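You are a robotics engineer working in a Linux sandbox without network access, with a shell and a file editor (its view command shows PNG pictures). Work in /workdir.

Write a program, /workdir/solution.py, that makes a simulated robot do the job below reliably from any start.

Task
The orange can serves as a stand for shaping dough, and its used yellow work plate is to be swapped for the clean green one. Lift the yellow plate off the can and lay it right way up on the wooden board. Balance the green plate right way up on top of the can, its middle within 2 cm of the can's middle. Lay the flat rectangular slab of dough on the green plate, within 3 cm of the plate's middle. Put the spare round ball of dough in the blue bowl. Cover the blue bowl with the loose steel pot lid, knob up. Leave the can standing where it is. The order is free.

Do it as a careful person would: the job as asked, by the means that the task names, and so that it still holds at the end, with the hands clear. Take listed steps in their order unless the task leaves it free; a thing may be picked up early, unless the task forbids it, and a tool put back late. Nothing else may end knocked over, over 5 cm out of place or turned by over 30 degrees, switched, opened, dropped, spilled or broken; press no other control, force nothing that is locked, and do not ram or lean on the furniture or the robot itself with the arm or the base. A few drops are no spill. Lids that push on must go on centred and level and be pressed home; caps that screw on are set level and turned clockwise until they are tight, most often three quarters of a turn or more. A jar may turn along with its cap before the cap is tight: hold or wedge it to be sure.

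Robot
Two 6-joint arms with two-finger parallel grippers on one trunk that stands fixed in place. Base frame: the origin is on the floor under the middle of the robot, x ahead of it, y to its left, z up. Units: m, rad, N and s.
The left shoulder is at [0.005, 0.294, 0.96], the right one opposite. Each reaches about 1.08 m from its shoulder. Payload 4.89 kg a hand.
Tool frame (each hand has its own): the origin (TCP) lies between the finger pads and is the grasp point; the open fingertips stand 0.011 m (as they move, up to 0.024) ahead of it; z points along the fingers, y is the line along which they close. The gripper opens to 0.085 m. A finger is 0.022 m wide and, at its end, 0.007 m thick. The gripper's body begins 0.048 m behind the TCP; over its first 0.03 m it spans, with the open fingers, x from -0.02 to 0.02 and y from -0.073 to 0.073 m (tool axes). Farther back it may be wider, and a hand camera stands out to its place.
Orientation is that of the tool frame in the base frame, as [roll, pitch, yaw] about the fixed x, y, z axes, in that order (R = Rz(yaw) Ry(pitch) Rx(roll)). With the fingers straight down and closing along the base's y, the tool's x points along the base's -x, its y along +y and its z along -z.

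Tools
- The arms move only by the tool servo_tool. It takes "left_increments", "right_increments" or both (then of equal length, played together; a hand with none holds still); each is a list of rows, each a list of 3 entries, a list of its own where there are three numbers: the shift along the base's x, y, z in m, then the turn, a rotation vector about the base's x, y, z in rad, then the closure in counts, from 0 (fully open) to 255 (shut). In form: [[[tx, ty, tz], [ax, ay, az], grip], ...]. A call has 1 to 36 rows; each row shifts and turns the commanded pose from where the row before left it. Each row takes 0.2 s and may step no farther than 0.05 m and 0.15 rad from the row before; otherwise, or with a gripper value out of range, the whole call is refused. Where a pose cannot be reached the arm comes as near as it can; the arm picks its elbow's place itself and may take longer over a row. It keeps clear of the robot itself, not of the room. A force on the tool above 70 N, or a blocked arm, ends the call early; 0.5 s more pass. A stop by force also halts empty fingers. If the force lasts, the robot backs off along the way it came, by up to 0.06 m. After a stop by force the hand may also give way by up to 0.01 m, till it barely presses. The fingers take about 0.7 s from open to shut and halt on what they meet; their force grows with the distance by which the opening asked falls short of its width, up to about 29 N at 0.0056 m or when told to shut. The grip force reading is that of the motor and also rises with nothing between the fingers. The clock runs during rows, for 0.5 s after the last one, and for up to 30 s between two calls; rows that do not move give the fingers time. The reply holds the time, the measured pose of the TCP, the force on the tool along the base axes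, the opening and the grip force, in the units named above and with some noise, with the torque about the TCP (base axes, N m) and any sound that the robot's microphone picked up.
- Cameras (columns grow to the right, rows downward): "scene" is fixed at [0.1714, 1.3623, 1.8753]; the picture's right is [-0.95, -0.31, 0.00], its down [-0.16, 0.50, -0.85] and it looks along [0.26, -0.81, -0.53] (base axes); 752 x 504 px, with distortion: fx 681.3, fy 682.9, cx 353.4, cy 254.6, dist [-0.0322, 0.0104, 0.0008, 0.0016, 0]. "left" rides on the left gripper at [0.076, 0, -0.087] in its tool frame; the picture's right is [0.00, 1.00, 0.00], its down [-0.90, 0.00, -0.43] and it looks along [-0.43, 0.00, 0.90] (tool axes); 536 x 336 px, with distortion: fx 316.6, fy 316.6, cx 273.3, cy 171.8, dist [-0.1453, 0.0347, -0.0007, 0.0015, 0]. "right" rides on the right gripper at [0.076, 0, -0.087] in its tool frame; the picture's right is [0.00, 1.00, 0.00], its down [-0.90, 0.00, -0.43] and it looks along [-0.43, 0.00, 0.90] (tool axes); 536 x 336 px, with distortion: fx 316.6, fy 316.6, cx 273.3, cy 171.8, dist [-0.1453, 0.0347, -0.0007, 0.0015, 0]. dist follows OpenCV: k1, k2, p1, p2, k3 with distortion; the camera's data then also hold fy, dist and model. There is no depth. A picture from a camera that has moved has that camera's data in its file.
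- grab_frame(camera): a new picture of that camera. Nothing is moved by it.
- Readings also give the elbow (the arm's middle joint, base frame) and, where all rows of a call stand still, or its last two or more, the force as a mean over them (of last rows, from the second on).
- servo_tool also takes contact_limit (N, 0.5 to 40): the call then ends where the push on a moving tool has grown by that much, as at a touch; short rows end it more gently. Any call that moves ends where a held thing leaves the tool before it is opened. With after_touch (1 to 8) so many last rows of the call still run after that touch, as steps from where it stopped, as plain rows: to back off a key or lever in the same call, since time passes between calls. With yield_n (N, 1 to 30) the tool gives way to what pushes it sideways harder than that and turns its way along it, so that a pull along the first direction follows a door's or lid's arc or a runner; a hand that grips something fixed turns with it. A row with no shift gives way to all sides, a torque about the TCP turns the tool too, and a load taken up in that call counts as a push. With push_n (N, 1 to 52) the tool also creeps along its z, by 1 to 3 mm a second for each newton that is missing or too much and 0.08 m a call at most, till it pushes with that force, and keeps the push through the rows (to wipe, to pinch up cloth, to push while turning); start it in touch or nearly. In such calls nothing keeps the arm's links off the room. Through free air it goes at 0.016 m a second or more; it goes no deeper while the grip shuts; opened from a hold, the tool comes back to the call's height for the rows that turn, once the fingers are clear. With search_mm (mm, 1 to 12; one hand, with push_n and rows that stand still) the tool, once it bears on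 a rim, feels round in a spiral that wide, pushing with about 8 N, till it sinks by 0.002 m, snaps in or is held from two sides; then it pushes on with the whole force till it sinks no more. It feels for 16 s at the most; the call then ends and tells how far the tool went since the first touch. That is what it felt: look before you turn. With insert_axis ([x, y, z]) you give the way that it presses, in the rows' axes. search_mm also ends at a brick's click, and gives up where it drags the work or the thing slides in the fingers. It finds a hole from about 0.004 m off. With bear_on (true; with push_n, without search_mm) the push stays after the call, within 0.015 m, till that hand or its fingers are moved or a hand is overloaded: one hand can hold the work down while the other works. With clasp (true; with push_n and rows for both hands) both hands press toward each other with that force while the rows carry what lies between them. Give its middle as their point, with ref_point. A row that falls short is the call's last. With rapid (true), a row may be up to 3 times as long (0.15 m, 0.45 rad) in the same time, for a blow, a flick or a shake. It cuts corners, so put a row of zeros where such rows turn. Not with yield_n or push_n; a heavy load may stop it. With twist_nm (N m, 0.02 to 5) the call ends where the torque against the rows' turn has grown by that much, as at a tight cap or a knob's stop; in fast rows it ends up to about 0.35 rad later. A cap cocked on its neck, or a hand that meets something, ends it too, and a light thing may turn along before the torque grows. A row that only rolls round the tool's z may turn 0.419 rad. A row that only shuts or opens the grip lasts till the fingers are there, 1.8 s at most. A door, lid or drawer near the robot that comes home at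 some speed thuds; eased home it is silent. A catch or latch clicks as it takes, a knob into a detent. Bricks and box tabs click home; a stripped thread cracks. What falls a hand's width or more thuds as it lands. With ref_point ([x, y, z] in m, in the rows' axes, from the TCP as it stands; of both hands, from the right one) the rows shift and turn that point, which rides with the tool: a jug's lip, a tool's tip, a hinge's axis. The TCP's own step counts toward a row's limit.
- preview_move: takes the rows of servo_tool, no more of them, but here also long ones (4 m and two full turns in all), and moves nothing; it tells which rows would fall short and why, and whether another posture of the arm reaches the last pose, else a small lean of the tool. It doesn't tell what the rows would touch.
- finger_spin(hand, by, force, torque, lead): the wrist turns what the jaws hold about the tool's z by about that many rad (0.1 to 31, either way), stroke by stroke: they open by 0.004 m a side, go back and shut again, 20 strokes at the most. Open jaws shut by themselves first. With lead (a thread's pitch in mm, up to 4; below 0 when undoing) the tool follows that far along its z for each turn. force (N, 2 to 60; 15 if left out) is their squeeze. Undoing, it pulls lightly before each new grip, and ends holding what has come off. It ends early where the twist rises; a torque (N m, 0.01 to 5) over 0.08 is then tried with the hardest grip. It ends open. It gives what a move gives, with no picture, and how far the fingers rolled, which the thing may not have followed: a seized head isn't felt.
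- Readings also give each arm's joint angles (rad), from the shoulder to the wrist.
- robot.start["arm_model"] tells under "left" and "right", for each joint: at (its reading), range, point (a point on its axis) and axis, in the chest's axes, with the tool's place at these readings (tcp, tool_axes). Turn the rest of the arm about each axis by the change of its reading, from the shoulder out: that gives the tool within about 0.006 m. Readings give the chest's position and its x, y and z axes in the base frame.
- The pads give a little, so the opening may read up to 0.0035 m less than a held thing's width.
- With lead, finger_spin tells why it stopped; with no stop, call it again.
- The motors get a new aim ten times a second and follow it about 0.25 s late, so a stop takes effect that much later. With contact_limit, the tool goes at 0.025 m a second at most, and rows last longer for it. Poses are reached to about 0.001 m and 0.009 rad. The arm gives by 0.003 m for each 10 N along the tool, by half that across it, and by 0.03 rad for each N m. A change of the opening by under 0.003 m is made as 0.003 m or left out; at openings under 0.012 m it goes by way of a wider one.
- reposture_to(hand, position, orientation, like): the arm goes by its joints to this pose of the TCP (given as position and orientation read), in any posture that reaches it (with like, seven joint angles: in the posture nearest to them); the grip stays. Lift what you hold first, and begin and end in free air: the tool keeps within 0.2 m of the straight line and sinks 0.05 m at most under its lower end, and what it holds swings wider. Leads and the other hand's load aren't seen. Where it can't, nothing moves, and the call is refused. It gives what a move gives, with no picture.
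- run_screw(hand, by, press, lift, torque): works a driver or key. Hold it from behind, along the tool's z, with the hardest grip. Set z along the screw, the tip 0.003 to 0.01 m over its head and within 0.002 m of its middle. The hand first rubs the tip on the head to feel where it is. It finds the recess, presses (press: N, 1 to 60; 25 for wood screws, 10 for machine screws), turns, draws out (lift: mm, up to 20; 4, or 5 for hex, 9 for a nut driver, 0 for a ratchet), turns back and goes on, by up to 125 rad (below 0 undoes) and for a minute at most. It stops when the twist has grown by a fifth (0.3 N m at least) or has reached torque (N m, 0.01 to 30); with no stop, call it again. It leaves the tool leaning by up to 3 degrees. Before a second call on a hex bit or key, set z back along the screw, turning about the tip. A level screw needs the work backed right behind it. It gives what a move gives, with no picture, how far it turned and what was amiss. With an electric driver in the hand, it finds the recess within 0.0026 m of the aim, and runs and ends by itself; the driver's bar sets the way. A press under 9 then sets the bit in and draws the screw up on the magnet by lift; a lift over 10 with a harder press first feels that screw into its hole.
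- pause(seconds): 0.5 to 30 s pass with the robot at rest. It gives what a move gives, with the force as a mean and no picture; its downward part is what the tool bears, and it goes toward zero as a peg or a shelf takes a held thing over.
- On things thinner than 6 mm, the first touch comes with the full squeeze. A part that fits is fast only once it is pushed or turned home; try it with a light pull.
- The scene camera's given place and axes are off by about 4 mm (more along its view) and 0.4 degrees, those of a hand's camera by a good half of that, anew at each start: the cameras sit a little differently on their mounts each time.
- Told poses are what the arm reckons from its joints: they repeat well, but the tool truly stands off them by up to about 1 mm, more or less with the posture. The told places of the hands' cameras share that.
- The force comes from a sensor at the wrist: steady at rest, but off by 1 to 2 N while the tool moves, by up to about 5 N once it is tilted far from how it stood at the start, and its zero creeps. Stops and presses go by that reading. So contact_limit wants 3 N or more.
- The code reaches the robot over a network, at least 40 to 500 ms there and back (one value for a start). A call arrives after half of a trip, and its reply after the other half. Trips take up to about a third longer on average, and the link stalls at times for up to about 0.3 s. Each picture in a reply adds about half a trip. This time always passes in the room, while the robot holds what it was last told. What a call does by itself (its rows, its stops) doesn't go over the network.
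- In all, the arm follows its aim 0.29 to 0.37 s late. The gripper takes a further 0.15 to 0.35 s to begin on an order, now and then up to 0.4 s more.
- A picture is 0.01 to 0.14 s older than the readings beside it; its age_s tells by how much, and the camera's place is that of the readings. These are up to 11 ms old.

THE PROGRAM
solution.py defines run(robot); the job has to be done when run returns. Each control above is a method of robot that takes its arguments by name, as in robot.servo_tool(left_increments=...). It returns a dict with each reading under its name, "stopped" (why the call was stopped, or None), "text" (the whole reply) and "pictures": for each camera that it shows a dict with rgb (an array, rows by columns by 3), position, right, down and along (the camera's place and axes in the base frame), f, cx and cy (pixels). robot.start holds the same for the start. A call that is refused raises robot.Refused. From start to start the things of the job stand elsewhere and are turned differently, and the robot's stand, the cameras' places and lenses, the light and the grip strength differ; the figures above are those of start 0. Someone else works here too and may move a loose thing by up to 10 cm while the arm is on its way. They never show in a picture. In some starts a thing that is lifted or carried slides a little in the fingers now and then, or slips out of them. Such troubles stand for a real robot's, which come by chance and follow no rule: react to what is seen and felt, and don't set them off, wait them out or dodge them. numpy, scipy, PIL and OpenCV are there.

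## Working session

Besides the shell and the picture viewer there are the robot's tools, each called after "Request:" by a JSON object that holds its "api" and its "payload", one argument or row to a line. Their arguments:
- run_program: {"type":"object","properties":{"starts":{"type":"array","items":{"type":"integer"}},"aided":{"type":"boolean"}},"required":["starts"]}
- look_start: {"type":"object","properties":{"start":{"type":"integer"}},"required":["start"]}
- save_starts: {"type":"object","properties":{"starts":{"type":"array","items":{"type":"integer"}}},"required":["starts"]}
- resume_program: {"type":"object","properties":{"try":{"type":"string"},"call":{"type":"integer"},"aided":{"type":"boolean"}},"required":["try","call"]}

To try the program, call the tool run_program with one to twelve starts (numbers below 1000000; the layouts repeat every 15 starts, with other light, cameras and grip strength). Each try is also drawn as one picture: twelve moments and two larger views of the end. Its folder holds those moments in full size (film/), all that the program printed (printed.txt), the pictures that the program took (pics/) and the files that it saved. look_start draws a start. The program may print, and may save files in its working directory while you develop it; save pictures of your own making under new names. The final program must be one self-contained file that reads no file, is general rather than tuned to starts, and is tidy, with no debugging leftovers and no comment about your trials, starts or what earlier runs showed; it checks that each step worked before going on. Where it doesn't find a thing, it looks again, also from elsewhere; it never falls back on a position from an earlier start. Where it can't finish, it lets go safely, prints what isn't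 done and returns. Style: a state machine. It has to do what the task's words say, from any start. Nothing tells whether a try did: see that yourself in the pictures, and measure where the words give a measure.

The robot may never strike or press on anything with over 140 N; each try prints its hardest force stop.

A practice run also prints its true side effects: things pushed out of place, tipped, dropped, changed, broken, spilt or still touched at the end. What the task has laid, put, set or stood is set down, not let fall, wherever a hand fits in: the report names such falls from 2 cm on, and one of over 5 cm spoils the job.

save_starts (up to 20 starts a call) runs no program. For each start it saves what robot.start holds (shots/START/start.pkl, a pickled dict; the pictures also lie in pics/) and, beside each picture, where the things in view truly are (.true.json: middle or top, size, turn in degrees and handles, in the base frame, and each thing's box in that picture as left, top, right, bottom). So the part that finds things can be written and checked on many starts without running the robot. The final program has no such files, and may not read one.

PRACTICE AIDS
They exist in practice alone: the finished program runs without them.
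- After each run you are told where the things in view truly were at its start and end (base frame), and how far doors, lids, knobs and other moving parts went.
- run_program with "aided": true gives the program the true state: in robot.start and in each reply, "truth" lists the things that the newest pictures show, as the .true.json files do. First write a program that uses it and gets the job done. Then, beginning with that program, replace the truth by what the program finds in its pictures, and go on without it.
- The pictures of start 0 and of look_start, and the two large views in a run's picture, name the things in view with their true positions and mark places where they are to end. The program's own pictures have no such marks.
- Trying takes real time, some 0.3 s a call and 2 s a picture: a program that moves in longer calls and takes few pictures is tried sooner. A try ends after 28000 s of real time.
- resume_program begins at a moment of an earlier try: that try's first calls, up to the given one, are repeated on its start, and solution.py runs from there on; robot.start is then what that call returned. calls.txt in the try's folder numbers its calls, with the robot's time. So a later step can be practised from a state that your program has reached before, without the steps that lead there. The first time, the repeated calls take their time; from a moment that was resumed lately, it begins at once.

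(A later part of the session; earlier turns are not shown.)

```bash
cd /workdir && cat dev/d_eyes.py
```

```text
# ---------------------------------------------------------------- pictures

COLOURS = {  # ranges of hue (degrees) and saturation once the picture's greys are neutral
    "yellow": (62, 105, 0.12, 1), "green": (115, 160, 0.06, 1), "can": (15, 42, 0.17, 1),
    "bowl": (-150, -95, 0.055, 1), "board": (40, 64, 0.10, 0.23), "slab": (48, 115, 0.028, 0.11),
}


def smooth_patches(shade):
    """A map of the wide patches without fine detail, such as the steel lid before the speckled stone."""
    detail = np.abs(cv2.GaussianBlur(shade, (0, 0), 1.2) - cv2.GaussianBlur(shade, (0, 0), 2.4))
    detail = cv2.GaussianBlur(detail, (0, 0), 1.5)
    smooth = (detail < 0.005 + np.percentile(detail, 12)).astype(np.float32)
    narrow, wide = (cv2.getStructuringElement(cv2.MORPH_ELLIPSE, (size, size)) for size in (9, 17))
    return cv2.dilate(cv2.erode(smooth, narrow), wide)


def colour_maps(rgb):
    """For each thing a map of the pixels that have its colour, and maps of greyness, darkness and texture."""
    rgb = cv2.GaussianBlur(np.asarray(rgb, np.float32), (0, 0), 0.7) + 2
    sample = np.log(rgb[::4, ::4].reshape(-1, 3))
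    sample, grey = sample[(sample.min(1) > np.log(55)) & (sample.max(1) < np.log(245))], np.full(3, np.log(140))
    for tolerance in (0.3, 0.12):
        neutral = sample[np.ptp(sample - grey, axis=1) < tolerance]
        if len(neutral) > 100:
            grey = np.median(neutral - neutral.mean(1, keepdims=True), axis=0) + np.median(neutral)
    red, green, blue = cv2.split(rgb / np.exp(grey).astype(np.float32))
    total = red + green + blue
    hue = np.degrees(np.arctan2(green - blue, red - green))
    saturation = np.hypot(green - blue, red - green) / (total + 0.1)
    masks = {name: (hue > h0) & (hue < h1) & (saturation > s0) & (saturation < s1)
             for name, (h0, h1, s0, s1) in COLOURS.items()}
    masks["green"] &= total > 0.5
    masks["ball"] = masks["slab"] = masks["slab"] & (total > 0.9)
    masks["lid"] = (total < 1.7) & (saturation < 0.1)
    masks["grey"] = (total > 1.2) & (saturation < 0.04)
    maps = {name: mask.astype(np.float32) for name, mask in masks.items()}
    for name in PLATES:
        maps[name] = cv2.morphologyEx(maps[name], cv2.MORPH_CLOSE, np.ones((5, 5)))
    shade = -np.log(total / 3)
    rough = cv2.morphologyEx(shade, cv2.MORPH_GRADIENT, np.ones((3, 3)))
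    return dict(maps, shade=shade, rough=rough, disc=smooth_patches(shade))


class Picture:
    """One picture with its camera and the parts of the robot that may stand in front of it."""

    def __init__(self, camera, shot, mount, robot_spheres):
        self.camera, self.shot, self.maps = camera, shot, colour_maps(shot["rgb"])
        self.place(mount)
        self.robot = robot_spheres[np.linalg.norm(robot_spheres[:, :3] - self.eye, axis=1) > robot_spheres[:, 3] + 0.01]

    def place(self, mount):
        """Corrects the camera's told pose by the shift and turn of its mount, in its own axes."""
        told = np.array([self.shot[axis] for axis in ("right", "down", "along")])
        self.eye = self.shot["position"] + mount[:3] @ told
        self.axes = told @ turn(mount[3:] @ told).T

    def grain(self, points):
        """The size of a pixel at points in the room."""
        return np.linalg.norm(points - self.eye, axis=-1) / self.shot["f"]

    def pixels(self, points):
        local = (points - self.eye) @ self.axes.T
        x, y = (np.clip(local[..., k] / np.maximum(local[..., 2], 1e-6), -2, 2) for k in (0, 1))
        k1, k2, p1, p2, _ = self.shot["dist"]
        r2 = np.minimum(x * x + y * y, 1.8)
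        radial = 1 + r2 * (k1 + k2 * r2)
        column = self.shot["f"] * (x * radial + 2 * p1 * x * y + p2 * (r2 + 2 * x * x)) + self.shot["cx"]
        row = self.shot["fy"] * (y * radial + 2 * p2 * x * y + p1 * (r2 + 2 * y * y)) + self.shot["cy"]
        return column, row

    def read(self, name, points):
        """One of the maps at points in the room; NaN outside the picture."""
        return map_coordinates(self.maps[name], self.pixels(points)[::-1], order=1, cval=np.nan)

    def shows(self, points, things=()):
        """Which points are in the picture and hidden neither by the robot nor by one of the things."""
        far = np.linalg.norm(self.eye - points, axis=-1)
        sight = (self.eye - points) / far[..., None]
        shown = np.isfinite(self.read("shade", points)) & (far > 0.06)
        offset = self.robot[:, None, :3] - points[shown]
        ahead = dot(offset, sight[shown])
        along = np.clip(ahead, 0, far[shown])
        shown[shown] = (dot(offset, offset) - 2 * along * ahead + along ** 2 > self.robot[:, 3:] ** 2).all(0)
        steps = np.concatenate([np.arange(0.002, 0.012, 0.002), np.arange(0.012, 0.36, 0.006)])[:, None]
        for thing in things:
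            near = shown & (np.linalg.norm(np.cross(thing.p - points, sight), axis=-1) < 0.17)
            if near.any():
                rays = points[near] + np.minimum(steps, far[near])[..., None] * sight[near]
                shown[near] = (thing_distance(thing, rays) > np.minimum(0.3 * steps - 0.0025, 0.004)).all(0)
        return shown


def lattice(x, y, z):
    return np.stack(np.broadcast_arrays(x, y, z), -1)


def measure_room(pictures):
    """Finds the line where the counter ends above the orange cupboards, and its seam with the side wall."""
    x = np.arange(0.25, 0.75, 0.002)
    lines = lattice(x[:, None], np.linspace(-0.25, 0.5, 40), COUNTER_TOP - 0.026)
    score = np.zeros(len(x))
    for picture in pictures:
        up = unit(np.cross(lines - picture.eye, [0, 1, 0])) * picture.grain(lines)[..., None]
        step = sum(picture.read("can", lines - k * up) * (1 - picture.read("can", lines + k * up))
                   * picture.read("grey", lines + 3 * k * up) for k in (1, 2, 4))
        score += np.where(picture.shows(lines), np.nan_to_num(step), 0).mean(1)
    front = x[np.argmax(score)]

    picture = min(pictures, key=lambda candidate: candidate.eye[1])
    y = np.arange(-0.75, -0.15, 0.002)
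    lines = lattice(front + np.arange(0.04, 0.4, 0.005), y[:, None], COUNTER_TOP + UPSTAND_H)
    shade = np.where(picture.shows(lines), picture.read("shade", lines), np.nan)
    rough = np.abs(np.diff(shade, axis=1, append=np.nan))
    seam = sum(np.clip(shade - np.roll(shade, k, 0), low, high) for k, low, high in ((7, 0, 0.4), (3, 0, 0.2), (-4, -0.1, 0.1)))
    smooth_wall = np.exp(-sum(np.roll(rough, k, 0) for k in (7, 11, 15)) / 0.06)
    speckled_stone = np.minimum(sum(np.roll(rough, -k, 0) for k in (3, 6)) / 0.05, 1)
    return Room(float(front), float(y[np.argmax(np.nan_to_num(seam * smooth_wall * speckled_stone).mean(1))]))


# ---------------------------------------------------------------- outlines

def rings(*profile):
    return np.vstack([radius * heading(np.arange(48) * np.pi / 24) + height * UP for radius, height in profile])


def rounded_box(size, radius):
    ball = unit([v for v in product((-1, 0, 1), repeat=3) if any(v)])
    corners = np.array(list(product((-1, 1), repeat=3))) * (size / 2 - radius) + size[2] / 2 * UP
    return (corners[:, None] + radius * ball).reshape(-1, 3)


SHAPES = {  # points whose hull has the outline of each thing's coloured part; of the lid, that is its knob
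    **dict.fromkeys(PLATES, rings((PLATE_FOOT_R + 0.001, 0), (PLATE_R, PLATE_H - 0.004), (PLATE_R - 0.001, PLATE_H - 0.0015))),
    "can": rings((CAN_R - 0.0005, 0.004), (CAN_R - 0.0005, CAN_H - 0.003)),
    "bowl": rings((0.031, 0), (0.052, 0.015), (0.061, 0.032), (BOWL_R + 0.001, BOWL_H - 0.004), (BOWL_R, BOWL_H - 0.001)),
    "board": rounded_box(BOARD, 0.003),
    "lid": rings((KNOB_R - 0.001, LID_H - KNOB_H - 0.0005), (KNOB_R - 0.0025, LID_H - 0.001)),
    "ball": rings((0.018, 0), (0.0255, 0.006), (BALL_R, 0.015), (0.026, 0.025), (0.018, 0.033), (0.008, BALL_H)),
    "slab": rounded_box(SLAB, 0.005),
}
LID_RIM = rings((LID_R, 0.002))
OFF_COLOUR = {"can": ((0.05, 0.088), (0.106, 1)), "bowl": ((-1, 0.008),)}    # heights without a clean edge
OUTLINE_POINTS = 60


def squashed(held, width):
    """The shape of a held thing, which is as narrow as the fingers' opening if it is dough."""
    shape, axis = SHAPES[held.name], held.R[1]
    strain = np.clip(1 - width / held_width(held), 0, 0.3) if held.name in DOUGH else 0
    return shape - strain * np.outer((shape - shape.mean(0)) @ axis, axis)


def outline(thing, eye, shape):
    """Evenly spaced points on the outline of a shape on a thing as seen from a place, and their outward normals."""
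    rays = thing.p + shape @ thing.R.T - eye
    ahead = unit(rays.mean(0))
    flat = rays @ righting(ahead).T
    flat = flat[:, :2] / np.maximum(flat[:, 2:], 0.005)
    ring = cv2.convexHull(flat.astype(np.float32), returnPoints=False).ravel()
    ring = np.append(ring, ring[0])
    gone = np.concatenate([[0], np.cumsum(np.linalg.norm(np.diff(flat[ring], axis=0), axis=1))])
    index = np.interp((np.arange(OUTLINE_POINTS) + 0.5) / OUTLINE_POINTS * gone[-1], gone, np.arange(len(ring)))
    a, b = rays[ring[index.astype(int)]], rays[ring[index.astype(int) + 1]]
    normals = unit(np.cross(a, b))
    return eye + a + (index % 1)[:, None] * (b - a), -np.sign(normals @ ahead)[:, None] * normals


def find_edges(picture, part, points, normals, span):
    """How far out along each normal a part's colour, or the knob's darkness, ends; NaN where it does not."""
    step = np.maximum(span / 8, 0.7 * picture.grain(points))
    samples = points + (np.arange(-11.5, 12)[:, None] * step)[..., None] * normals
    profile = 2.2 * picture.read("shade", samples) if part == "lid" else picture.read(part, samples)
    windows = np.lib.stride_tricks.sliding_window_view(profile, 8, axis=0)
    contrast = np.nan_to_num(windows[..., :4].mean(-1) - windows[..., 4:].mean(-1))
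    best = np.argmax(contrast - 0.02 * np.abs(np.arange(-8, 9))[:, None], axis=0), np.arange(len(points))
    drops = np.maximum(-np.diff(windows[best], axis=-1), 1e-6)
    return np.where(contrast[best] > 0.55, (best[0] - 8 + drops @ np.arange(-3, 4) / drops.sum(-1)) * step, np.nan)


def leverage(points, normals, origin):
    """How far each point moves along its normal for a small shift and turn about an origin."""
    return np.hstack([normals, np.cross(points - origin, normals)])


def freedom(shift, swing, pivot=0 * UP):
    """Covariance of a pose that may shift (m) and turn (rad) by so much about a point beside it."""
    spread = np.eye(6)
    spread[:3, 3:] = np.cross(np.eye(3), pivot)
    spread *= np.concatenate([np.broadcast_to(shift, 3), np.broadcast_to(swing, 3)])
    return spread @ spread.T


LYING = freedom((0.03, 0.03, 0.0007), (0.01, 0.01, 0.5))
ADRIFT = freedom((0.03, 0.03, 0.02), (0.3, 0.3, 0.5))
JITTER = freedom((0.0007, 0.0007, 0.0), (0.0, 0.0, 0.01))


@dataclass
class Sighting:
    """Where a thing's edges lie in one picture, measured from its outline at the pose that fits them."""
    picture: Picture
    thing: Thing
    points: np.ndarray
    normals: np.ndarray
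    out: np.ndarray
    in_view: float      # the share of the outline that nothing hides
    roughness: float    # how far the true shape may depart from the model

    @property
    def matched(self):
        return len(self.out) / OUTLINE_POINTS

    @property
    def confirms(self):
        return self.matched > max(0.55 * self.in_view, 0.2)

    @property
    def refutes(self):
        return self.in_view > 0.45 and self.matched < 0.35 * self.in_view

    def noise(self):
        """Covariance of the edges' errors: their own, and a shift and a swelling of the whole outline."""
        grain = self.picture.grain(self.thing.p)
        shared = np.column_stack([self.normals, np.ones(len(self.out))]) * (self.roughness + 0.6 * grain)
        return shared @ shared.T + np.eye(len(self.out)) * (2 * self.roughness + 1.5 * grain) ** 2


def sight(picture, guess, others, leeway, shape=None, part=None):
    """Draws a thing's outline onto its edges in one picture, starting from a guess."""
    thing, grain, part = guess, picture.grain(guess.p), part or guess.name
    shape = SHAPES[part] if shape is None else shape
    roughness = {"ball": 0.0015, "disc": 0.001}.get(part, 0.0005)
    leeway = leeway + freedom(0.0015 + grain, 0.01)
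    tolerance = 0.00075 + 1.5 * roughness + 1.2 * grain
    slopes = leverage(*outline(guess, picture.eye, shape), guess.p)
    widest = min(2 * np.sqrt(dot(slopes @ leeway, slopes).max()), 0.02)
    for span in (*np.geomspace(widest, 0.003, 2 + int(widest / 0.005)), 0.003):
        points, normals = outline(thing, picture.eye, shape)
        shown, heights = picture.shows(points, others), (points - thing.p) @ thing.R[:, 2]
        for low, high in OFF_COLOUR.get(thing.name, ()):
            shown &= (heights < low) | (heights > high)
        out = np.where(shown, find_edges(picture, part, points, normals, span), np.nan)
        found = np.abs(out) < tolerance
        seen = Sighting(picture, thing, points[found], normals[found], out[found], shown.mean(), roughness)
        found = np.isfinite(out)
        if found.sum() < 6:
            break
        slopes, out, change = leverage(points[found], normals[found], thing.p), out[found], np.zeros(6)
        for _ in range(4):
            weighted = leeway @ slopes.T / (2 * tolerance ** 2 * (1 + ((slopes @ change - out) / (0.5 * tolerance + span - 0.003)) ** 2))
            change = np.linalg.solve(weighted @ slopes + np.eye(6), weighted @ out - thing.minus(guess))
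        thing = thing.plus(change)
    return seen


def evidence(sightings):
    """How strongly sightings speak for a pose: found outline counts for it, missing outline against it."""
    return sum(s.matched - 1.2 * (s.in_view - s.matched) for s in sightings)


# ---------------------------------------------------------------- keeping track

SEATS = {  # support: (how far from its middle it bears a thing, the height at which it does)
    "board": (0.12, dict.fromkeys((*PLATES, *DOUGH, "lid"), BOARD[2])),
    "can": (CAN_R, dict.fromkeys((*PLATES, *DOUGH), CAN_H)),
    "bowl": (0.04, {**dict.fromkeys(PLATES, 0.053), **dict.fromkeys(DOUGH, 0.006), "lid": BOWL_H + 0.001}),
    **dict.fromkeys(PLATES, (0.06, dict.fromkeys(DOUGH, 0.009))),
}
LEAST_EVIDENCE = 0.18
SLIPS = np.array([(0, 0, 0), (0.2, 0, 0), (-0.2, 0, 0), *((0, angle, 0) for angle in (0.3, -0.3, 0.6, -0.6, 0.9, -0.9))])
MOUNTS = {"left": freedom(0.002, 0.0035), "right": freedom(0.002, 0.0035), "scene": freedom(0.005, 0.007)}
SLOTS = {key: slice(6 * k, 6 * k + 6) for k, key in enumerate((*MOUNTS, *SHAPES))}


def seat(support, name):
    """The place for the middle of a thing's underside in the middle of a support."""
    return support.at(SEATS[support.name][1][name])


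def levelled(thing, height):
    return Thing(thing.name, np.array([*thing.p[:2], height]), righting(thing.R[:, 2]) @ thing.R)


def sunk(thing):
    """How far a pose would put a thing into the counter."""
    return max(COUNTER_TOP - (thing.p + SHAPES[thing.name] @ thing.R.T)[:, 2].min(), 0)
< truncated lines 291-309 >
...era: np.zeros(6) for camera in MOUNTS}
        self.covariance = block_diag(*MOUNTS.values(), *[LYING] * len(SHAPES))
        self.pictures = self.develop(rig.reading["pictures"])
        self.room = measure_room(self.pictures)

    def knows(self, name):
        return name in self.things and name not in self.doubted

    def others(self, name):
        return [thing for thing in self.things.values() if thing.name != name and (self.knows(thing.name) or thing.name in self.carried)]

    def develop(self, shots):
        robot = np.vstack([self.rig.hull(hand, fingers=True) for hand in HANDS]) * [1, 1, 1, 1.2]
        return [Picture(camera, shot, self.mounts[camera], robot) for camera, shot in shots.items()]

    def look(self, *cameras):
        self.pictures = self.develop({camera: self.rig.picture(camera) for camera in cameras})
        self.update()

    def expect(self, thing, leeway):
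        """Forgets what was known of a thing, and expects it near a pose."""
        slot = SLOTS[thing.name]
        self.things[thing.name] = thing
        self.covariance[slot] = self.covariance[:, slot] = 0
        self.covariance[slot, slot] = leeway

    def settled(self, thing):
        """A thing laid level on whatever lies under it."""
        heights = [seat(other, thing.name)[2] for other in self.others(thing.name) if self.bears(other, thing.name, thing.p)]
        height = max((z for z in heights if z < thing.p[2] + 0.015), default=COUNTER_TOP)
        return levelled(thing, height)

    @staticmethod
    def bears(support, name, points):
        reach, heights = SEATS.get(support.name, (0, {}))
        return (name in heights) & (np.linalg.norm((points - support.p)[..., :2], axis=-1) < reach)

    def surprise(self, seen):
        """The slopes, misses and covariance of sightings of one thing against what is believed."""
        thing, slopes, misses = self.things[seen[0].thing.name], [], []
        for s in seen:
            rows, own = np.zeros((len(s.out), len(self.covariance))), leverage(s.points, s.normals, s.thing.p)
            rows[:, SLOTS[thing.name]] = own
            rows[:, SLOTS[s.picture.camera]] = -leverage(s.points, s.normals, s.picture.eye) @ block_diag(*[s.picture.axes.T] * 2)
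            slopes.append(rows)
            misses.append(s.out - own @ thing.minus(s.thing))
        slopes = np.vstack(slopes)
        return slopes, np.concatenate(misses), slopes @ self.covariance @ slopes.T + block_diag(*(s.noise() for s in seen))

    def is_surprising(self, sighting):
        _, misses, spread = self.surprise([sighting])
        return np.mean(misses ** 2 / np.diag(spread)) > 2.5

    def absorb(self, seen):
        slopes, misses, spread = self.surprise(seen)
        gain = np.linalg.solve(spread, slopes @ self.covariance).T
        change = gain @ misses
        self.covariance -= gain @ spread @ gain.T
        for camera in MOUNTS:
            self.mounts[camera] += change[SLOTS[camera]]
        for name, thing in self.things.items():
            self.things[name] = thing.plus(change[SLOTS[name]])
        for picture in self.pictures:
            picture.place(self.mounts[picture.camera])
        self.doubted.discard(seen[0].thing.name)
        self.seen.add(seen[0].thing.name)

    def sightings(self, guess, leeway, shape=None):
        others = [thing for thing in self.things.values() if thing.name != guess.name]
        return [sight(picture, guess, others, leeway, shape) for picture in self.pictures]

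    def track(self, name):
        """Follows a thing from where it was last. Returns the evidence that a search has to beat, or None."""
        slot = SLOTS[name]
        self.covariance[slot, slot] += JITTER
        seen = self.sightings(self.things[name], self.covariance[slot, slot])
        lead = max(seen, key=lambda s: s.in_view ** 2 / s.picture.grain(s.thing.p))
        if lead.confirms and lead.matched > 0.45 and self.is_surprising(lead):
            self.expect(self.things[name], self.covariance[slot, slot] + 0.1 * LYING)
        good = [s for s in seen if s.confirms and not self.is_surprising(s)]
        if good and not lead.refutes:
            self.absorb(good)
        elif lead.refutes and lead.picture.camera != "scene":
            self.doubted.add(name)
        if lead.in_view > 0.4 and lead.matched < 0.65 * lead.in_view:
            return max(evidence(seen), 0) + 2 * LEAST_EVIDENCE
        return None

    def track_carried(self, name):
        """Finds how a thing lies in the hand, where it may have slid, swung or drooped."""
        p, R = self.rig.pose(self.carrier)
        shape = squashed(self.carried[name], self.rig.width(self.carrier)) if name == next(iter(self.carried)) else None
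        finds = []
        for slip in SLIPS:
            guess = absolute(swung(self.carried[name], slip), p, R)
            leeway = freedom(0.004, 0.12, p + R @ PINCH - guess.p)
            seen = self.sightings(guess, leeway, shape)
            if name == "lid":
                seen += [sight(s.picture, guess, [], leeway, LID_RIM, "disc") for s in seen if s.picture.camera == self.carrier]
            finds.append((evidence(seen) - 0.2 * np.linalg.norm(slip), guess, leeway, seen))
            if sum(s.matched for s in seen) > 0.8 * sum(s.in_view for s in seen) - 0.05:
                break
        score, guess, leeway, seen = max(finds, key=lambda find: find[0])
        good = [replace(s, roughness=0.003) if name in DOUGH and s.picture.camera == self.carrier else s for s in seen if s.confirms]
        if good and score > 0:
            self.expect(guess, leeway)
            self.absorb(good)
            self.carried[name] = relative(self.things[name], p, R)
        elif any(s.refutes for s in seen):
            self.doubted.add(name)

    def places(self, name, spacing=0.012):
        """Points on the counter and on the other things at which a thing could lie."""
        counter = (self.room.corner + lattice(np.arange(0.02, 0.5, spacing)[:, None], np.arange(0.04, 0.86, spacing), 0)).reshape(-1, 3)
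        found = [counter]
        for support, (_, heights) in SEATS.items():
            if name in heights and self.knows(support):
                above = counter[self.bears(self.things[support], name, counter)]
                found.append(lattice(above[:, 0], above[:, 1], seat(self.things[support], name)[2]))
            elif name in heights and name in PLATES:
                found.append(counter + heights[name] * UP)
        return np.vstack(found)

    def is_vacant(self, name, places, height=None):
        """Whether no other thing is where this one would be, at half its height or at the given one."""
        points = places + (height or SHAPES[name][:, 2].max() / 2) * UP
        return reduce(np.minimum, (thing_distance(other, points) for other in self.others(name)), np.ones(places.shape[:-1])) > 0.002

    def guesses(self, name, count=5):
        """Poses at which the pictures show much of a thing's colour, and little of it around."""
        middle = (SHAPES[name][:, 2].min() + SHAPES[name][:, 2].max()) / 2 * UP
        rim = outline(Thing(name, 0 * UP, np.eye(3)), 10 * UP, SHAPES[name])[0][::5]
        body = np.vstack([middle + 0.75 * (rim - middle), middle + 0.35 * (rim[::2] - middle)])
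        halo = rim + 0.014 * unit(rim * [1, 1, 0])
        places = self.places(name)
        places = places[sum(np.nan_to_num(picture.read(name, places[:, None] + body[::2])).sum(1) for picture in self.pictures) > 1]
        places = places[self.is_vacant(name, places) & self.is_vacant(name, places, 0.003)]
        turns = turn(np.radians(np.arange(0, 180, 20 if name in ("board", "slab") else 180))[:, None] * UP)
        score = np.zeros((len(places), len(turns)))
        for picture, (points, weight) in product(self.pictures, ((body, 1.0), (halo, -0.7))):
            score += weight * np.nan_to_num(picture.read(name, places[:, None, None] + points @ turns.transpose(0, 2, 1))).mean(-1)
        found = []
        while len(found) < count and score.max(initial=0) > 0.15:
            i, k = np.unravel_index(np.argmax(score), score.shape)
            score[np.linalg.norm(places - places[i], axis=1) < 0.015] = 0
            found.append(Thing(name, places[i], turns[k]))
        return found

    def is_plausible(self, thing, seen):
        """Rules out poses inside other things, dough that is only a glow, and a knob without a lid."""
        if sunk(thing) > (0.025 if thing.name in PLATES else 0.005) or not self.is_vacant(thing.name, thing.p):
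            return False
        if thing.name in DOUGH:
            inside, outside = (seen.picture.read("shade", seen.points + k * seen.normals) for k in (-0.007, 0.007))
            return np.mean(inside < outside - 0.1) > 0.5
        if thing.name == "lid":
            disc = thing.p + rings((0.045, 0.013), (0.07, 0.008)) @ thing.R.T
            smooth = seen.picture.read("rough", disc[seen.picture.shows(disc, self.others("lid"))]) < 0.05
            return smooth.sum() > max(0.55 * len(smooth), 20)
        return True

    def search(self, name, bar):
        """Seeks a thing all over the newest pictures, lying level or anyhow, with evidence that beats the bar."""
        guesses = self.guesses(name) + ([self.things[name]] if name in self.things else [])
        guesses += [Thing(name, lattice(*rider.p[:2], COUNTER_TOP), np.eye(3)) for rider in self.others(name)
                    if name in ("can", "bowl") and rider.name in (*PLATES, "lid") and rider.p[2] > COUNTER_TOP + 0.04]
        best = None
        for (leeway, handicap), guess in product(((LYING, 0.0), (ADRIFT, 0.3)), guesses):
            lead = max(self.sightings(guess, leeway), key=lambda s: evidence([s]))
            thing = lead.thing if handicap else levelled(lead.thing, guess.p[2])
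            if lead.matched < max(0.7 * lead.in_view, 0.2) or not self.is_plausible(thing, lead):
                continue
            thing = surfaced(thing, lead.picture.eye)
            seen = self.sightings(thing, leeway if handicap else 0.01 * LYING)
            good = [s for s in seen if s.confirms]
            score = evidence(seen) - handicap * len(good)
            if good and score > bar:
                best, bar = (thing, leeway, good), score
        if best:
            log('    found', name, best[0].p.round(3), 'adrift' if best[1] is ADRIFT else '', round(bar, 2), [(s.picture.camera[0], round(s.matched, 2), round(float(s.in_view), 2)) for s in best[2]])  # DEV
            self.expect(*best[:2])
            self.absorb(best[2])

    def is_mistaken(self, name, rival):
        """Whether the shape of the other piece of dough fits this one clearly better."""
        thing, others = self.things[name], [other for other in self.others(name) if other.name != rival]
        own = max(self.sightings(thing, JITTER), key=lambda s: s.in_view / s.picture.grain(thing.p))
        guesses = (Thing(rival, thing.p, turn(k * np.pi / 4 * UP)) for k in range(4))
        return (0.7 < own.in_view > own.matched + 0.1
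                and any(evidence([sight(own.picture, guess, others, LYING)]) > evidence([own]) + 0.15 for guess in guesses))

    def upholds_something(self, support):
        """Whether a thing is seen high up on a support, which therefore must still be there."""
        return any(name in self.seen and name not in self.carried and height > 0.04
                   and np.linalg.norm(self.things[name].p - support.at(height)) < 0.012
                   for name, height in SEATS.get(support.name, (0, {}))[1].items())

    def is_covered(self, name):
        """Whether this is the ball with the lid close above it, in whose shadow no picture tells of it."""
        if name != "ball" or not (self.knows("ball") and self.knows("lid")):
            return False
        offset = self.things["lid"].p - self.things["ball"].p
        return np.hypot(*offset[:2]) < LID_R + BALL_R and offset[2] > BALL_H

    def update(self):
        self.seen = set()
        for name, hold in self.carried.items():
            self.expect(absolute(hold, *self.rig.pose(self.carrier)), ADRIFT)
        for name in self.carried:
            self.track_carried(name)
        loose = [name for name in SHAPES if name not in self.carried and not self.is_covered(name)]
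        bars = {name: self.track(name) for name in loose if name in self.things}
        for name in loose:
            if bars.get(name) or not self.knows(name):
                self.search(name, bars.get(name) or LEAST_EVIDENCE)
        for name, rival in (DOUGH, DOUGH[::-1]):
            if name in self.seen and not self.carried.keys() & set(DOUGH) and self.is_mistaken(name, rival):
                log('    mistaken', name)  # DEV
                self.things.pop(name), self.things.pop(rival, None)
                self.seen -= set(DOUGH)
                self.doubted -= set(DOUGH)
                self.search(rival, LEAST_EVIDENCE)
                self.search(name, LEAST_EVIDENCE)
        self.doubted -= {name for name in self.doubted if self.upholds_something(self.things[name])}
        self.unseen = {name: self.still_unseen(name) for name in loose if not self.knows(name)}

    def still_unseen(self, name):
        places = self.unseen[name] if name in self.unseen else self.places(name, 0.02)
        places = places[self.is_vacant(name, places) & (places[:, 0] < self.room.front + 0.42)]
        for picture in self.pictures:
            if picture.camera != "scene":
                places = places[~picture.shows(places + 0.01 * UP, self.others(name)) | (picture.grain(places) > 0.002)]
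        return places

    def hiding_place(self, name):
        """The middle of the largest patch not yet seen, the more likely the nearer to where the thing was."""
        places = self.unseen.get(name, ())
        if len(places) == 0:
            places = self.places(name, 0.04)
        apart = np.linalg.norm(places[:, None] - places, axis=-1)
        last = self.things[name].p if name in self.things else self.room.corner + [0.2, 0.35, 0]
        best = np.argmax((apart < 0.045).sum(1) * np.exp(-np.linalg.norm(places - last, axis=1) / 0.1))
        self.unseen[name] = places[apart[best] > 0.03]
        return places[best]

    def take_up(self, hand, held, riders):
        """Notes that a thing, and what lies on it, moves with a hand from now on."""
        base = self.things[held.name]
        self.carrier = hand
        self.carried = {held.name: held}
        for name in riders:
            self.carried[name] = absolute(relative(self.things[name], base.p, base.R), held.p, held.R)

    def let_go(self):
        """Expects the carried things to rest below where they were last, until a picture shows them."""
        carried, self.carried = self.carried, {}
        for name, hold in carried.items():
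            self.expect(self.settled(absolute(hold, *self.rig.pose(self.carrier))), 0.04 * LYING + freedom(0.001, 0.01))
            self.doubted.discard(name)
        self.doubted.update(carried)
```

```bash
cd /workdir && cat dev/a_head.py dev/c_plan.py
```

```text
"""Swap the plate on the can, lay the slab on it, put the ball in the bowl and cover it.

A state machine looks, picks the next unfinished step, plans it against a model of the
room, carries it out with guarded moves and checks the outcome in new pictures.
"""
from dataclasses import dataclass, replace
from functools import reduce
from heapq import heappop, heappush
from itertools import product

import cv2
import numpy as np
from scipy.linalg import block_diag
from scipy.ndimage import map_coordinates, minimum_filter1d
from scipy.spatial.transform import Rotation, Slerp

UP = np.array([0.0, 0.0, 1.0])
HANDS = ("left", "right")

# Sizes of the counter and the things (m).
COUNTER_TOP, UPSTAND_H = 0.90, 0.05
PLATE_R, PLATE_H, PLATE_FOOT_R = 0.090, 0.023, 0.043
CAN_R, CAN_H = 0.045, 0.115
BOWL_R, BOWL_H, BOWL_FOOT_R = 0.069, 0.061, 0.035
LID_R, LID_H, KNOB_R, KNOB_H = 0.089, 0.045, 0.019, 0.011
BOARD = np.array([0.26, 0.18, 0.016])
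SLAB = np.array([0.08, 0.05, 0.018])
BALL_R, BALL_H = 0.028, 0.035
PLATES = ("yellow", "green")
DOUGH = ("slab", "ball")

# The gripper and its camera, in the tool frame.
FULL_OPEN = 0.0853
CAMERA_AT = np.array([0.076, 0.0, -0.087])
CAMERA_AXES = np.array([[0.0, 1.0, 0.0], [-0.9035, 0.0, -0.4286], [-0.4286, 0.0, 0.9035]])


def unit(v):
    v = np.asarray(v, float)
    return v / np.maximum(np.linalg.norm(v, axis=-1, keepdims=True), 1e-12)


def dot(a, b):
    return np.einsum("...i,...i->...", a, b)


def turn(rotvec):
    return Rotation.from_rotvec(rotvec).as_matrix()


def heading(angle):
    """Horizontal unit vector(s) at an angle from the base's x."""
    angle = np.asarray(angle, float)
    return np.stack([np.cos(angle), np.sin(angle), np.zeros_like(angle)], -1)


def tool_frame(closing, pointing):
    """Tool orientation(s) with the fingers along `pointing`, closing along `closing`."""
    z = unit(pointing)
    y = unit(closing - dot(closing, z)[..., None] * z)
    return np.stack([np.cross(y, z), y, z], -1)


def righting(axis):
    """The smallest rotation that brings an axis upright."""
    swing = np.cross(axis, UP)
    return turn(unit(swing) * np.arctan2(np.linalg.norm(swing), axis[2]))


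def flat_distance(a, b):
    return float(np.hypot(a[0] - b[0], a[1] - b[1]))


@dataclass
class Thing:
    """A thing's pose: the middle of its underside and its own axes."""
    name: str
    p: np.ndarray
    R: np.ndarray

    def at(self, height):
        return self.p + height * self.R[:, 2]

    def plus(self, change):
        return Thing(self.name, self.p + change[:3], turn(change[3:]) @ self.R)

    def minus(self, other):
        """The shift and the turn that lead from another pose to this one."""
        return np.concatenate([self.p - other.p, Rotation.from_matrix(self.R @ other.R.T).as_rotvec()])

    @property
    def tilt(self):
        return float(np.arccos(np.clip(self.R[2, 2], -1, 1)))

    @property
    def yaw(self):
        return float(np.arctan2(self.R[1, 0], self.R[0, 0]))


@dataclass
class Room:
    """The x of the counter's front edge and the y of the side wall."""
    front: float
    wall: float

    @property
    def corner(self):
        return np.array([self.front, self.wall, COUNTER_TOP])

# ---------------------------------------------------------------- grasps, placements, routes

RIM_SLOPE = np.radians(22.5)    # the tool's pitch at which a pinched plate hangs level
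RIM_MID = PLATE_H - 0.0012      # height of the middle of the rim's edge
PINCH = 0.014 * UP              # where the pads bear on a held thing, in the tool frame
STANDOFF = 0.05                 # length of the guarded approach
GOOD_GAP = 0.012                # more clearance than this earns nothing
LEAST_GAP = 0.0015


@dataclass
class Poses:
    """A batch of candidate tool poses with their cost (in metres of clearance)."""
    p: np.ndarray
    R: np.ndarray
    cost: np.ndarray
    style: np.ndarray   # candidates of one style hold the thing in the same way
    width: np.ndarray   # opening with which the fingers come or go

    def __getitem__(self, index):
        return Poses(*(field[index] for field in (self.p, self.R, self.cost, self.style, self.width)))

    def following(self, before, after):
        """The same poses relative to a thing that has moved."""
        swing = after.R @ before.R.T
        return replace(self, p=after.p + (self.p - before.p) @ swing.T, R=swing @ self.R)


def grid(*axes):
    """All combinations of the axes, and an index that ignores the first of them."""
    mesh = [m.ravel() for m in np.meshgrid(*axes, indexing="ij")]
    return *mesh, np.arange(len(mesh[0])) % (len(mesh[0]) // len(axes[0]))


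def rim_grasps(plate):
    """Pinches of a plate's rim, along its slope or, near the counter, more steeply."""
    around, steeper, flip, depth, style = grid(np.radians(np.arange(0, 360, 5)), np.radians([0, 5, 10, 15]),
                                               [1, -1], [0.024, 0.021, 0.018])
    inward, normal = heading(around) @ plate.R.T, plate.R[:, 2]
    pitch = (RIM_SLOPE + steeper)[:, None]
    pointing = np.cos(pitch) * inward - np.sin(pitch) * normal
    above = np.sin(pitch) * inward + np.cos(pitch) * normal
    width = np.where(steeper > 0.1, 0.018, 0.026)
    p = (plate.at(RIM_MID) - PLATE_R * inward + (depth - fingertip(0.005))[:, None] * pointing
         + np.where(steeper > 0.1, 0.0045, 0.0005)[:, None] * above)
    cost = 0.04 * steeper + 1.0 * (0.024 - depth)
    return Poses(p, tool_frame(flip[:, None] * above, pointing), cost, style, width)


def leaning_frames(normal, closing, lean, roll):
    """Tool frames that point down the normal, leant about the closing line and rolled along it."""
    lean, roll = lean[:, None], roll[:, None]
    pointing = -np.cos(lean) * normal + np.sin(lean) * np.cross(closing, normal)
    return tool_frame(closing, np.cos(roll) * pointing + np.sin(roll) * closing)


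LEANS = np.radians(np.arange(-60, 61, 7.5))


def slab_grasps(slab):
    """Pinches across the slab's width or, where there is no room for that, its length."""
    half_turn, lengthwise, lean, roll, shift, spare, style = grid(
        [0, np.pi], [0, 1], LEANS, np.radians([-8, -4, 0, 4, 8]), [-1, -0.5, 0, 0.5, 1], [0.011, 0.02])
    closing = heading(half_turn + np.pi / 2 * (1 - lengthwise)) @ slab.R.T
    normal = slab.R[:, 2]
    R = leaning_frames(normal, closing, lean, roll)
    size = np.where(lengthwise, SLAB[0], SLAB[1])
    width = np.minimum(size + spare, FULL_OPEN)
    shift = shift * np.where(lengthwise, 0.006, 0.011)
    height = 0.003 + 0.011 * np.abs(np.sin(lean)) + (size / 2 + 0.008) * np.abs(np.sin(roll))
    contact = slab.p + shift[:, None] * np.cross(closing, normal) + (height + 0.005 * np.cos(lean))[:, None] * normal
    p = contact - (fingertip(size) - 0.005)[:, None] * R[..., 2]
    cost = (0.012 * lengthwise + 0.004 * lean ** 2 + 0.04 * np.abs(roll) + 0.4 * np.abs(shift)
            + 0.15 * (0.02 - spare))
    return Poses(p, R, cost, style, width)[(lengthwise == 0) | ((roll == 0) & (spare > 0.015))]


def ball_grasps(ball):
    around, lean, roll, style = grid(np.radians(np.arange(0, 360, 10)), LEANS, np.radians([-8, 0, 8]))
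    R = leaning_frames(UP, heading(around), lean, roll)
    height = 0.0015 + 0.011 * np.abs(np.sin(lean)) + 0.04 * np.abs(np.sin(roll))
    depth = np.minimum((0.013 - height) / -R[:, 2, 2], 0.013)
    p = ball.p + 0.013 * UP - (fingertip(2 * BALL_R) - depth)[:, None] * R[..., 2]
    return Poses(p, R, 0.01 * lean ** 2 + 0.04 * np.abs(roll), style, np.full(len(p), 0.072))


def knob_grasps(lid):
    around, lean, style = grid(np.radians(np.arange(0, 360, 10)), LEANS[2:-2])
    R = leaning_frames(lid.R[:, 2], heading(around) @ lid.R.T, lean, 0 * lean)
    p = lid.at(LID_H - KNOB_H) - (fingertip(2 * KNOB_R) - 0.0075) * R[..., 2]
    return Poses(p, R, 0.006 * lean ** 2, style, np.full(len(p), 0.055))


def pushing_poses(slab, ahead):
    """Poses of the shut fingers just behind the slab, to push it along one of its axes."""
    spin, lean, roll, style = grid(np.arange(4) * np.pi / 2, LEANS, np.radians([-45, -30, -15, 0, 15, 30, 45]))
    R = leaning_frames(UP, heading(spin) @ slab.R.T, lean, roll)
    height = 0.003 + 0.011 * np.abs(R[:, 2, 0]) + 0.007 * np.abs(R[:, 2, 1])
    tip = slab.p - (np.abs(ahead @ slab.R) @ SLAB / 2 + 0.016) * ahead + height[:, None] * UP
    poses = Poses(tip - fingertip(0) * R[..., 2], R, 0.004 * (lean ** 2 + roll ** 2), style, 0 * lean)
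    return poses[(R[..., 2] @ ahead > -0.3) & (R[:, 2, 2] < -0.45)]


def grasps(thing):
    makers = {"slab": slab_grasps, "ball": ball_grasps, "lid": knob_grasps}
    return makers.get(thing.name, rim_grasps)(thing)


def relative(thing, p, R):
    """A thing's pose in the frame of a tool at (p, R)."""
    return Thing(thing.name, (thing.p - p) @ R, R.T @ thing.R)


def absolute(held, p, R):
    return Thing(held.name, p + R @ held.p, R @ held.R)


def swung(held, rotvec):
    """A held thing after it has turned between the pads."""
    return Thing(held.name, PINCH + turn(rotvec) @ (held.p - PINCH), turn(rotvec) @ held.R)


def expected_hold(thing, p, R):
    """The pose that a thing takes in the tool once the pads have squared it up."""
    held = relative(thing, p, R)
    normal = held.R[:, 2]
    if thing.name in PLATES:
        flip = np.sign(normal[1])
        square = np.array([0, flip * np.cos(RIM_SLOPE), -np.sin(RIM_SLOPE)])
        pivot = held.at(RIM_MID) + PLATE_R * unit(normal[2] * normal - UP)
    else:
        square = unit(normal * [1, 0, 1])
        pivot = held.at(SLAB[2] / 2)
    swing = turn(np.cross(normal, square))
    return Thing(thing.name, pivot * [1, 0, 1] + swing @ (held.p - pivot), swing @ held.R)


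def load_spheres(held):
    spheres = thing_spheres(held.name)
    spheres[:, :3] = held.p + spheres[:, :3] @ held.R.T
    return spheres


def held_width(held):
    if held.name == "slab":
        return float(SLAB[np.argmax(np.abs(held.R[1]))])
    return {"ball": 2 * BALL_R - 0.004, "lid": 2 * KNOB_R}.get(held.name, 0.005)


def release_width(held):
    return min(held_width(held) + {"slab": 0.014, "lid": 0.014, "ball": 0.011}.get(held.name, 0.008), FULL_OPEN)


def placements(held, spots):
    """Tool poses that set the held thing on one of the spots, given as rows (x, y, z, cost)."""
    spots = np.asarray(spots, float)
    around = np.radians(np.arange(0, 360, 7.5))
    if held.name == "ball":
        around, spot, lean, roll, _ = grid(around[::2], range(len(spots)), LEANS[2:-2], np.radians([-24, -12, 0, 12, 24]))
        R = leaning_frames(UP, heading(around), lean, roll)
        p = spots[spot, :3] + (BALL_H / 2 + 0.01 * np.abs(np.sin(roll)))[:, None] * UP - R @ held.at(BALL_H / 2)
        cost = 0.002 * lean ** 2 + 0.01 * np.abs(roll)
    else:
        dips = np.radians([0, 3, 6, 10]) if held.name in PLATES else [0.0]
        around, spot, dip, _ = grid(around, range(len(spots)), dips)
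        downward = np.diag([1.0, -1.0, -1.0])
        level = righting(unit(downward @ held.R[:, 2] * [1, held.name != "slab", 1])) @ downward
        hinge = unit(np.cross(UP, level[:, 2]))
        R = turn(around[:, None] * UP) @ turn(dip[:, None] * hinge) @ level
        p = spots[spot, :3] + (PLATE_FOOT_R * np.sin(dip))[:, None] * UP - R @ held.p
        cost = 0.06 * dip
    return Poses(p, R, cost + spots[spot, 3], spot, np.full(len(p), release_width(held)))


def merit(gap, cost):
    return np.where(gap > LEAST_GAP, np.minimum(gap, GOOD_GAP) + 0.02 * np.minimum(gap, 0.05) - cost, -np.inf)


def way_out(name, p, R):
    """Where the tool waits before it takes a thing, and where it goes after letting go."""
    back = -R[..., 2]
    return p + STANDOFF * (unit(back - 0.05 * UP) if name in PLATES else back)


def rate_grasps(space, thing, options, support):
    score = np.full(len(options.p), -np.inf)
    for width in np.unique(options.width):
        index = np.flatnonzero(options.width == width)
        p, R = options.p[index], options.R[index]
        gap = space.clearance(p, R, width, touch=(thing.name,) if thing.name in PLATES else (thing.name, support))
        for part in (0.5, 1.0):
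            live = gap > LEAST_GAP
            waiting = p + part * (way_out(thing.name, p, R) - p)
            gap[live] = np.minimum(gap[live], space.clearance(waiting[live], R[live], width, touch=(thing.name,)))
        if thing.name in PLATES:
            live = gap > LEAST_GAP
            shut = space.clearance(p[live], R[live], 0.005, touch=(thing.name,))
            gap[live] = np.minimum(gap[live], shut + 0.003)
        score[index] = merit(gap, options.cost[index])
    return score


def rate_pushes(space, slab, options, push):
    space, body = space.without("slab"), thing_spheres("slab")
    swept = slab.p + body[:, :3] @ slab.R.T + np.linspace(0.1, 1.1, 6)[:, None, None] * push
    if space.distance(swept, len(body), ("counter",)).min() < 0.011 or swept[..., 0].min() < space.room.front + 0.02:
        return np.full(len(options.p), -np.inf)
    return np.min([rate_grasps(space, slab, replace(options, p=options.p + part * push), "counter")
                   for part in np.linspace(0, 1, 4)], axis=0)


def rate_placements(space, held, options, support):
    p, R, width = options.p, options.R, float(options.width[0])
    space, load = space.without(held.name), load_spheres(held)
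    gap = space.clearance(p, R, width, load, touch=(support, "counter"))
    for at, carried in ((way_out(held.name, p, R), None), (p + 0.03 * UP, load)):
        live = gap > LEAST_GAP
        gap[live] = np.minimum(gap[live], space.clearance(at[live], R[live], width, carried, touch=(support,)))
    return merit(gap, options.cost)


def glide(a, b):
    """Poses on the straight line from a to b, yawing apart from tipping so that a load stays level."""
    swing = b[1] @ a[1].T
    yaw = np.arctan2(swing[1, 0] - swing[0, 1], swing[0, 0] + swing[1, 1])
    rest = Rotation.from_matrix(turn(-yaw * UP) @ swing).as_rotvec()
    steps = max(np.linalg.norm(b[0] - a[0]) / 0.006, (abs(yaw) + np.linalg.norm(rest)) / 0.03)
    t = np.linspace(0, 1, int(steps) + 2)[:, None]
    return a[0] + t * (b[0] - a[0]), turn(t * yaw * UP) @ turn(t * rest) @ a[1]


def sweep(arm, a, b):
    """Poses from a to b with every joint turning evenly."""
    qa, qb = arm.joints(*a)[0], arm.joints(*b)[0]
    steps = np.max(np.abs(qb - qa) / [0.008, 0.008, 0.012, 0.02, 0.02, 0.03])
    return arm.pose(np.linspace(qa, qb, int(steps) + 2))


JOINT_EFFORT = np.array([1, 1, 1, 0.6, 0.6, 0.3])
MARGIN = 0.018                      # clearance kept on the way wherever there is room for it
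SWAY = 0.45                         # how far a load may swing between the pads on the way
CELL, CELL_YAW = 0.01, 0.13         # lattice on which ways out of tight places are sought
MOVES = [(*step, 0) for step in product((-1, 0, 1), repeat=3) if 0 < np.abs(step).sum() < 3] + [(0, 0, 0, 1), (0, 0, 0, -1)]


class Router:
    """Finds a clear way for one arm between two tool poses."""

    def __init__(self, space, width, held=None):
        self.space, self.width, self.load = space, width, held and load_spheres(held)
        self.sway = held and np.vstack([load_spheres(swung(held, [0, angle, 0]))[::2] for angle in (-SWAY, SWAY)])
        self.narrows = np.zeros((0, 4))    # places (x, y, z, gap) at which less than the margin will do
        self.random = np.random.default_rng(0)

    def gaps(self, p, R):
        """The clearance at poses. Where a load would strike only if it swung, the place counts as narrow."""
        gap = self.space.clearance(p, R, self.width, self.load)
        if self.load is None:
            return gap
        spare = self.space.distance(p[:, None] + self.sway[:, :3] @ R.transpose(0, 2, 1)) - self.sway[:, 3]
        return np.minimum(gap, 0.013 + np.maximum(spare.min(-1), 0))

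    def allow(self, poses):
        p, R = map(np.array, zip(*poses))
        self.narrows = np.vstack([self.narrows, np.column_stack([p, self.gaps(p, R)])])

    def leg(self, a, b):
        if self.load is None and np.trace(a[1].T @ b[1]) < 2.9:
            return sweep(self.space.arm, a, b)
        return glide(a, b)

    def clear_count(self, p, R):
        """How many leading poses are smooth in the joints and keep their distance."""
        jumps = np.abs(np.diff(self.space.arm.joints(p, R)[0], axis=0)).max(-1) > 0.2
        count = int(np.argmax(jumps)) + 1 if jumps.any() else len(p)
        for first in range(0, count, 20):
            part = np.arange(first, min(first + 20, count))
            away = np.linalg.norm(p[part, None] - self.narrows[:, :3], axis=-1)
            need = np.min(self.narrows[:, 3] - 0.001 + 0.25 * np.maximum(away - 0.02, 0), axis=1)
            tight = self.gaps(p[part], R[part]) < np.minimum(need, MARGIN)
            if tight.any():
                return int(part[np.argmax(tight)])
        return count

    def is_clear(self, a, b):
        p, R = self.leg(a, b)
        return self.clear_count(p, R) == len(p)

    def escape(self, pose):
        """The roomiest way from a pose up into open air, by a best-first search over shifts and yaws."""
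        def poses(cells):
            cells = np.array(cells)
            return pose[0] + CELL * cells[:, :3], turn(CELL_YAW * cells[:, 3:] * UP) @ pose[1]

        start = (0, 0, 0, 0)
        own_gap = self.gaps(*poses([start]))[0]
        open_air = (COUNTER_TOP + 0.2 - pose[0][2]) / CELL
        came_from, queue = {start: None}, [(0.0, 0.0, own_gap, start)]
        while queue and len(came_from) < 25000:
            batch = [heappop(queue) for _ in range(min(1 + len(came_from) // 100, 20, len(queue)))]
            fresh = {}
            for _, cost, gap, cell in batch:
                if cell[2] >= open_air and gap > MARGIN:
                    trail = [cell]
                    while came_from[trail[-1]]:
                        trail.append(came_from[trail[-1]])
                    return list(zip(*poses(trail[::-1])))
                for move in MOVES:
                    new = tuple(map(sum, zip(cell, move)))
                    if new not in came_from:
                        came_from[new] = cell
                        fresh[new] = cost, np.linalg.norm(move), gap
            for (cell, (cost, length, before)), gap in zip(fresh.items(), self.gaps(*poses([*fresh, start]))):
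                if gap > min(0.003, before):
                    cost += length * (1 + (0.016 / max(gap, 0.003)) ** 3)
                    heappush(queue, (cost + 3 * max(open_air - cell[2], 0), cost, gap, cell))
        return None

    def grow(self, tree, goal):
        """Adds to a tree of routes the clear part of a leg toward a pose. Returns whether it got there."""
        joints = self.space.arm.joints
        q = joints(*map(np.array, zip(*(route[-1] for route in tree))))[0]
        route = tree[int(np.argmin(np.abs(q - joints(*goal)[0]) @ JOINT_EFFORT))]
        p, R = self.leg(route[-1], goal)
        count = self.clear_count(p, R)
        last = count - 1 if count == len(p) else count - 4
        if last > 0:
            tree.append(route + [(p[last], R[last])])
        return count == len(p)

    def cross(self, a, b):
        """Corner poses of a way through open air, found by two random trees that grow till they meet."""
        trees, ends = ([[a]], [[b]]), (a, b)
        if self.grow(trees[0], b):
            return [a, b]
        for n in range(300):
            own, other, near, far = trees[n % 2], trees[1 - n % 2], ends[n % 2], ends[1 - n % 2]
            t, size = self.random.random(), len(own)
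            p = near[0] + t * (far[0] - near[0]) + self.random.normal([-0.04, 0, 0.03], [0.06, 0.06, 0.04])
            yaw = self.random.normal(0, 1.5 * n / 100)
            self.grow(own, (p, turn(yaw * UP) @ (near if t < 0.5 else far)[1]))
            if len(own) > size and self.grow(other, own[-1][-1]):
                log('    rrt', n)  # DEV
                return trees[0][-1] + trees[1][-1][-2::-1]
        return None

    def find(self, a, b):
        """The legs of a way from a to b, each as dense poses, or None."""
        self.allow([a, b])
        route = [a, b]
        if not self.is_clear(a, b):
            out = self.escape(a)
            back = out and self.escape(b)
            middle = back and self.cross(out[-1], back[-1])
            if not middle:
                return None
            self.allow(out + back)
            route = out[:-1] + middle + back[-2::-1]
        legs = []
        while len(route) > 1:
            skip = next((k for k in range(len(route) - 1, 1, -1) if self.is_clear(route[0], route[k])), 1)
            legs.append(self.leg(route[0], route[skip]))
            route = route[skip:]
        return legs
```

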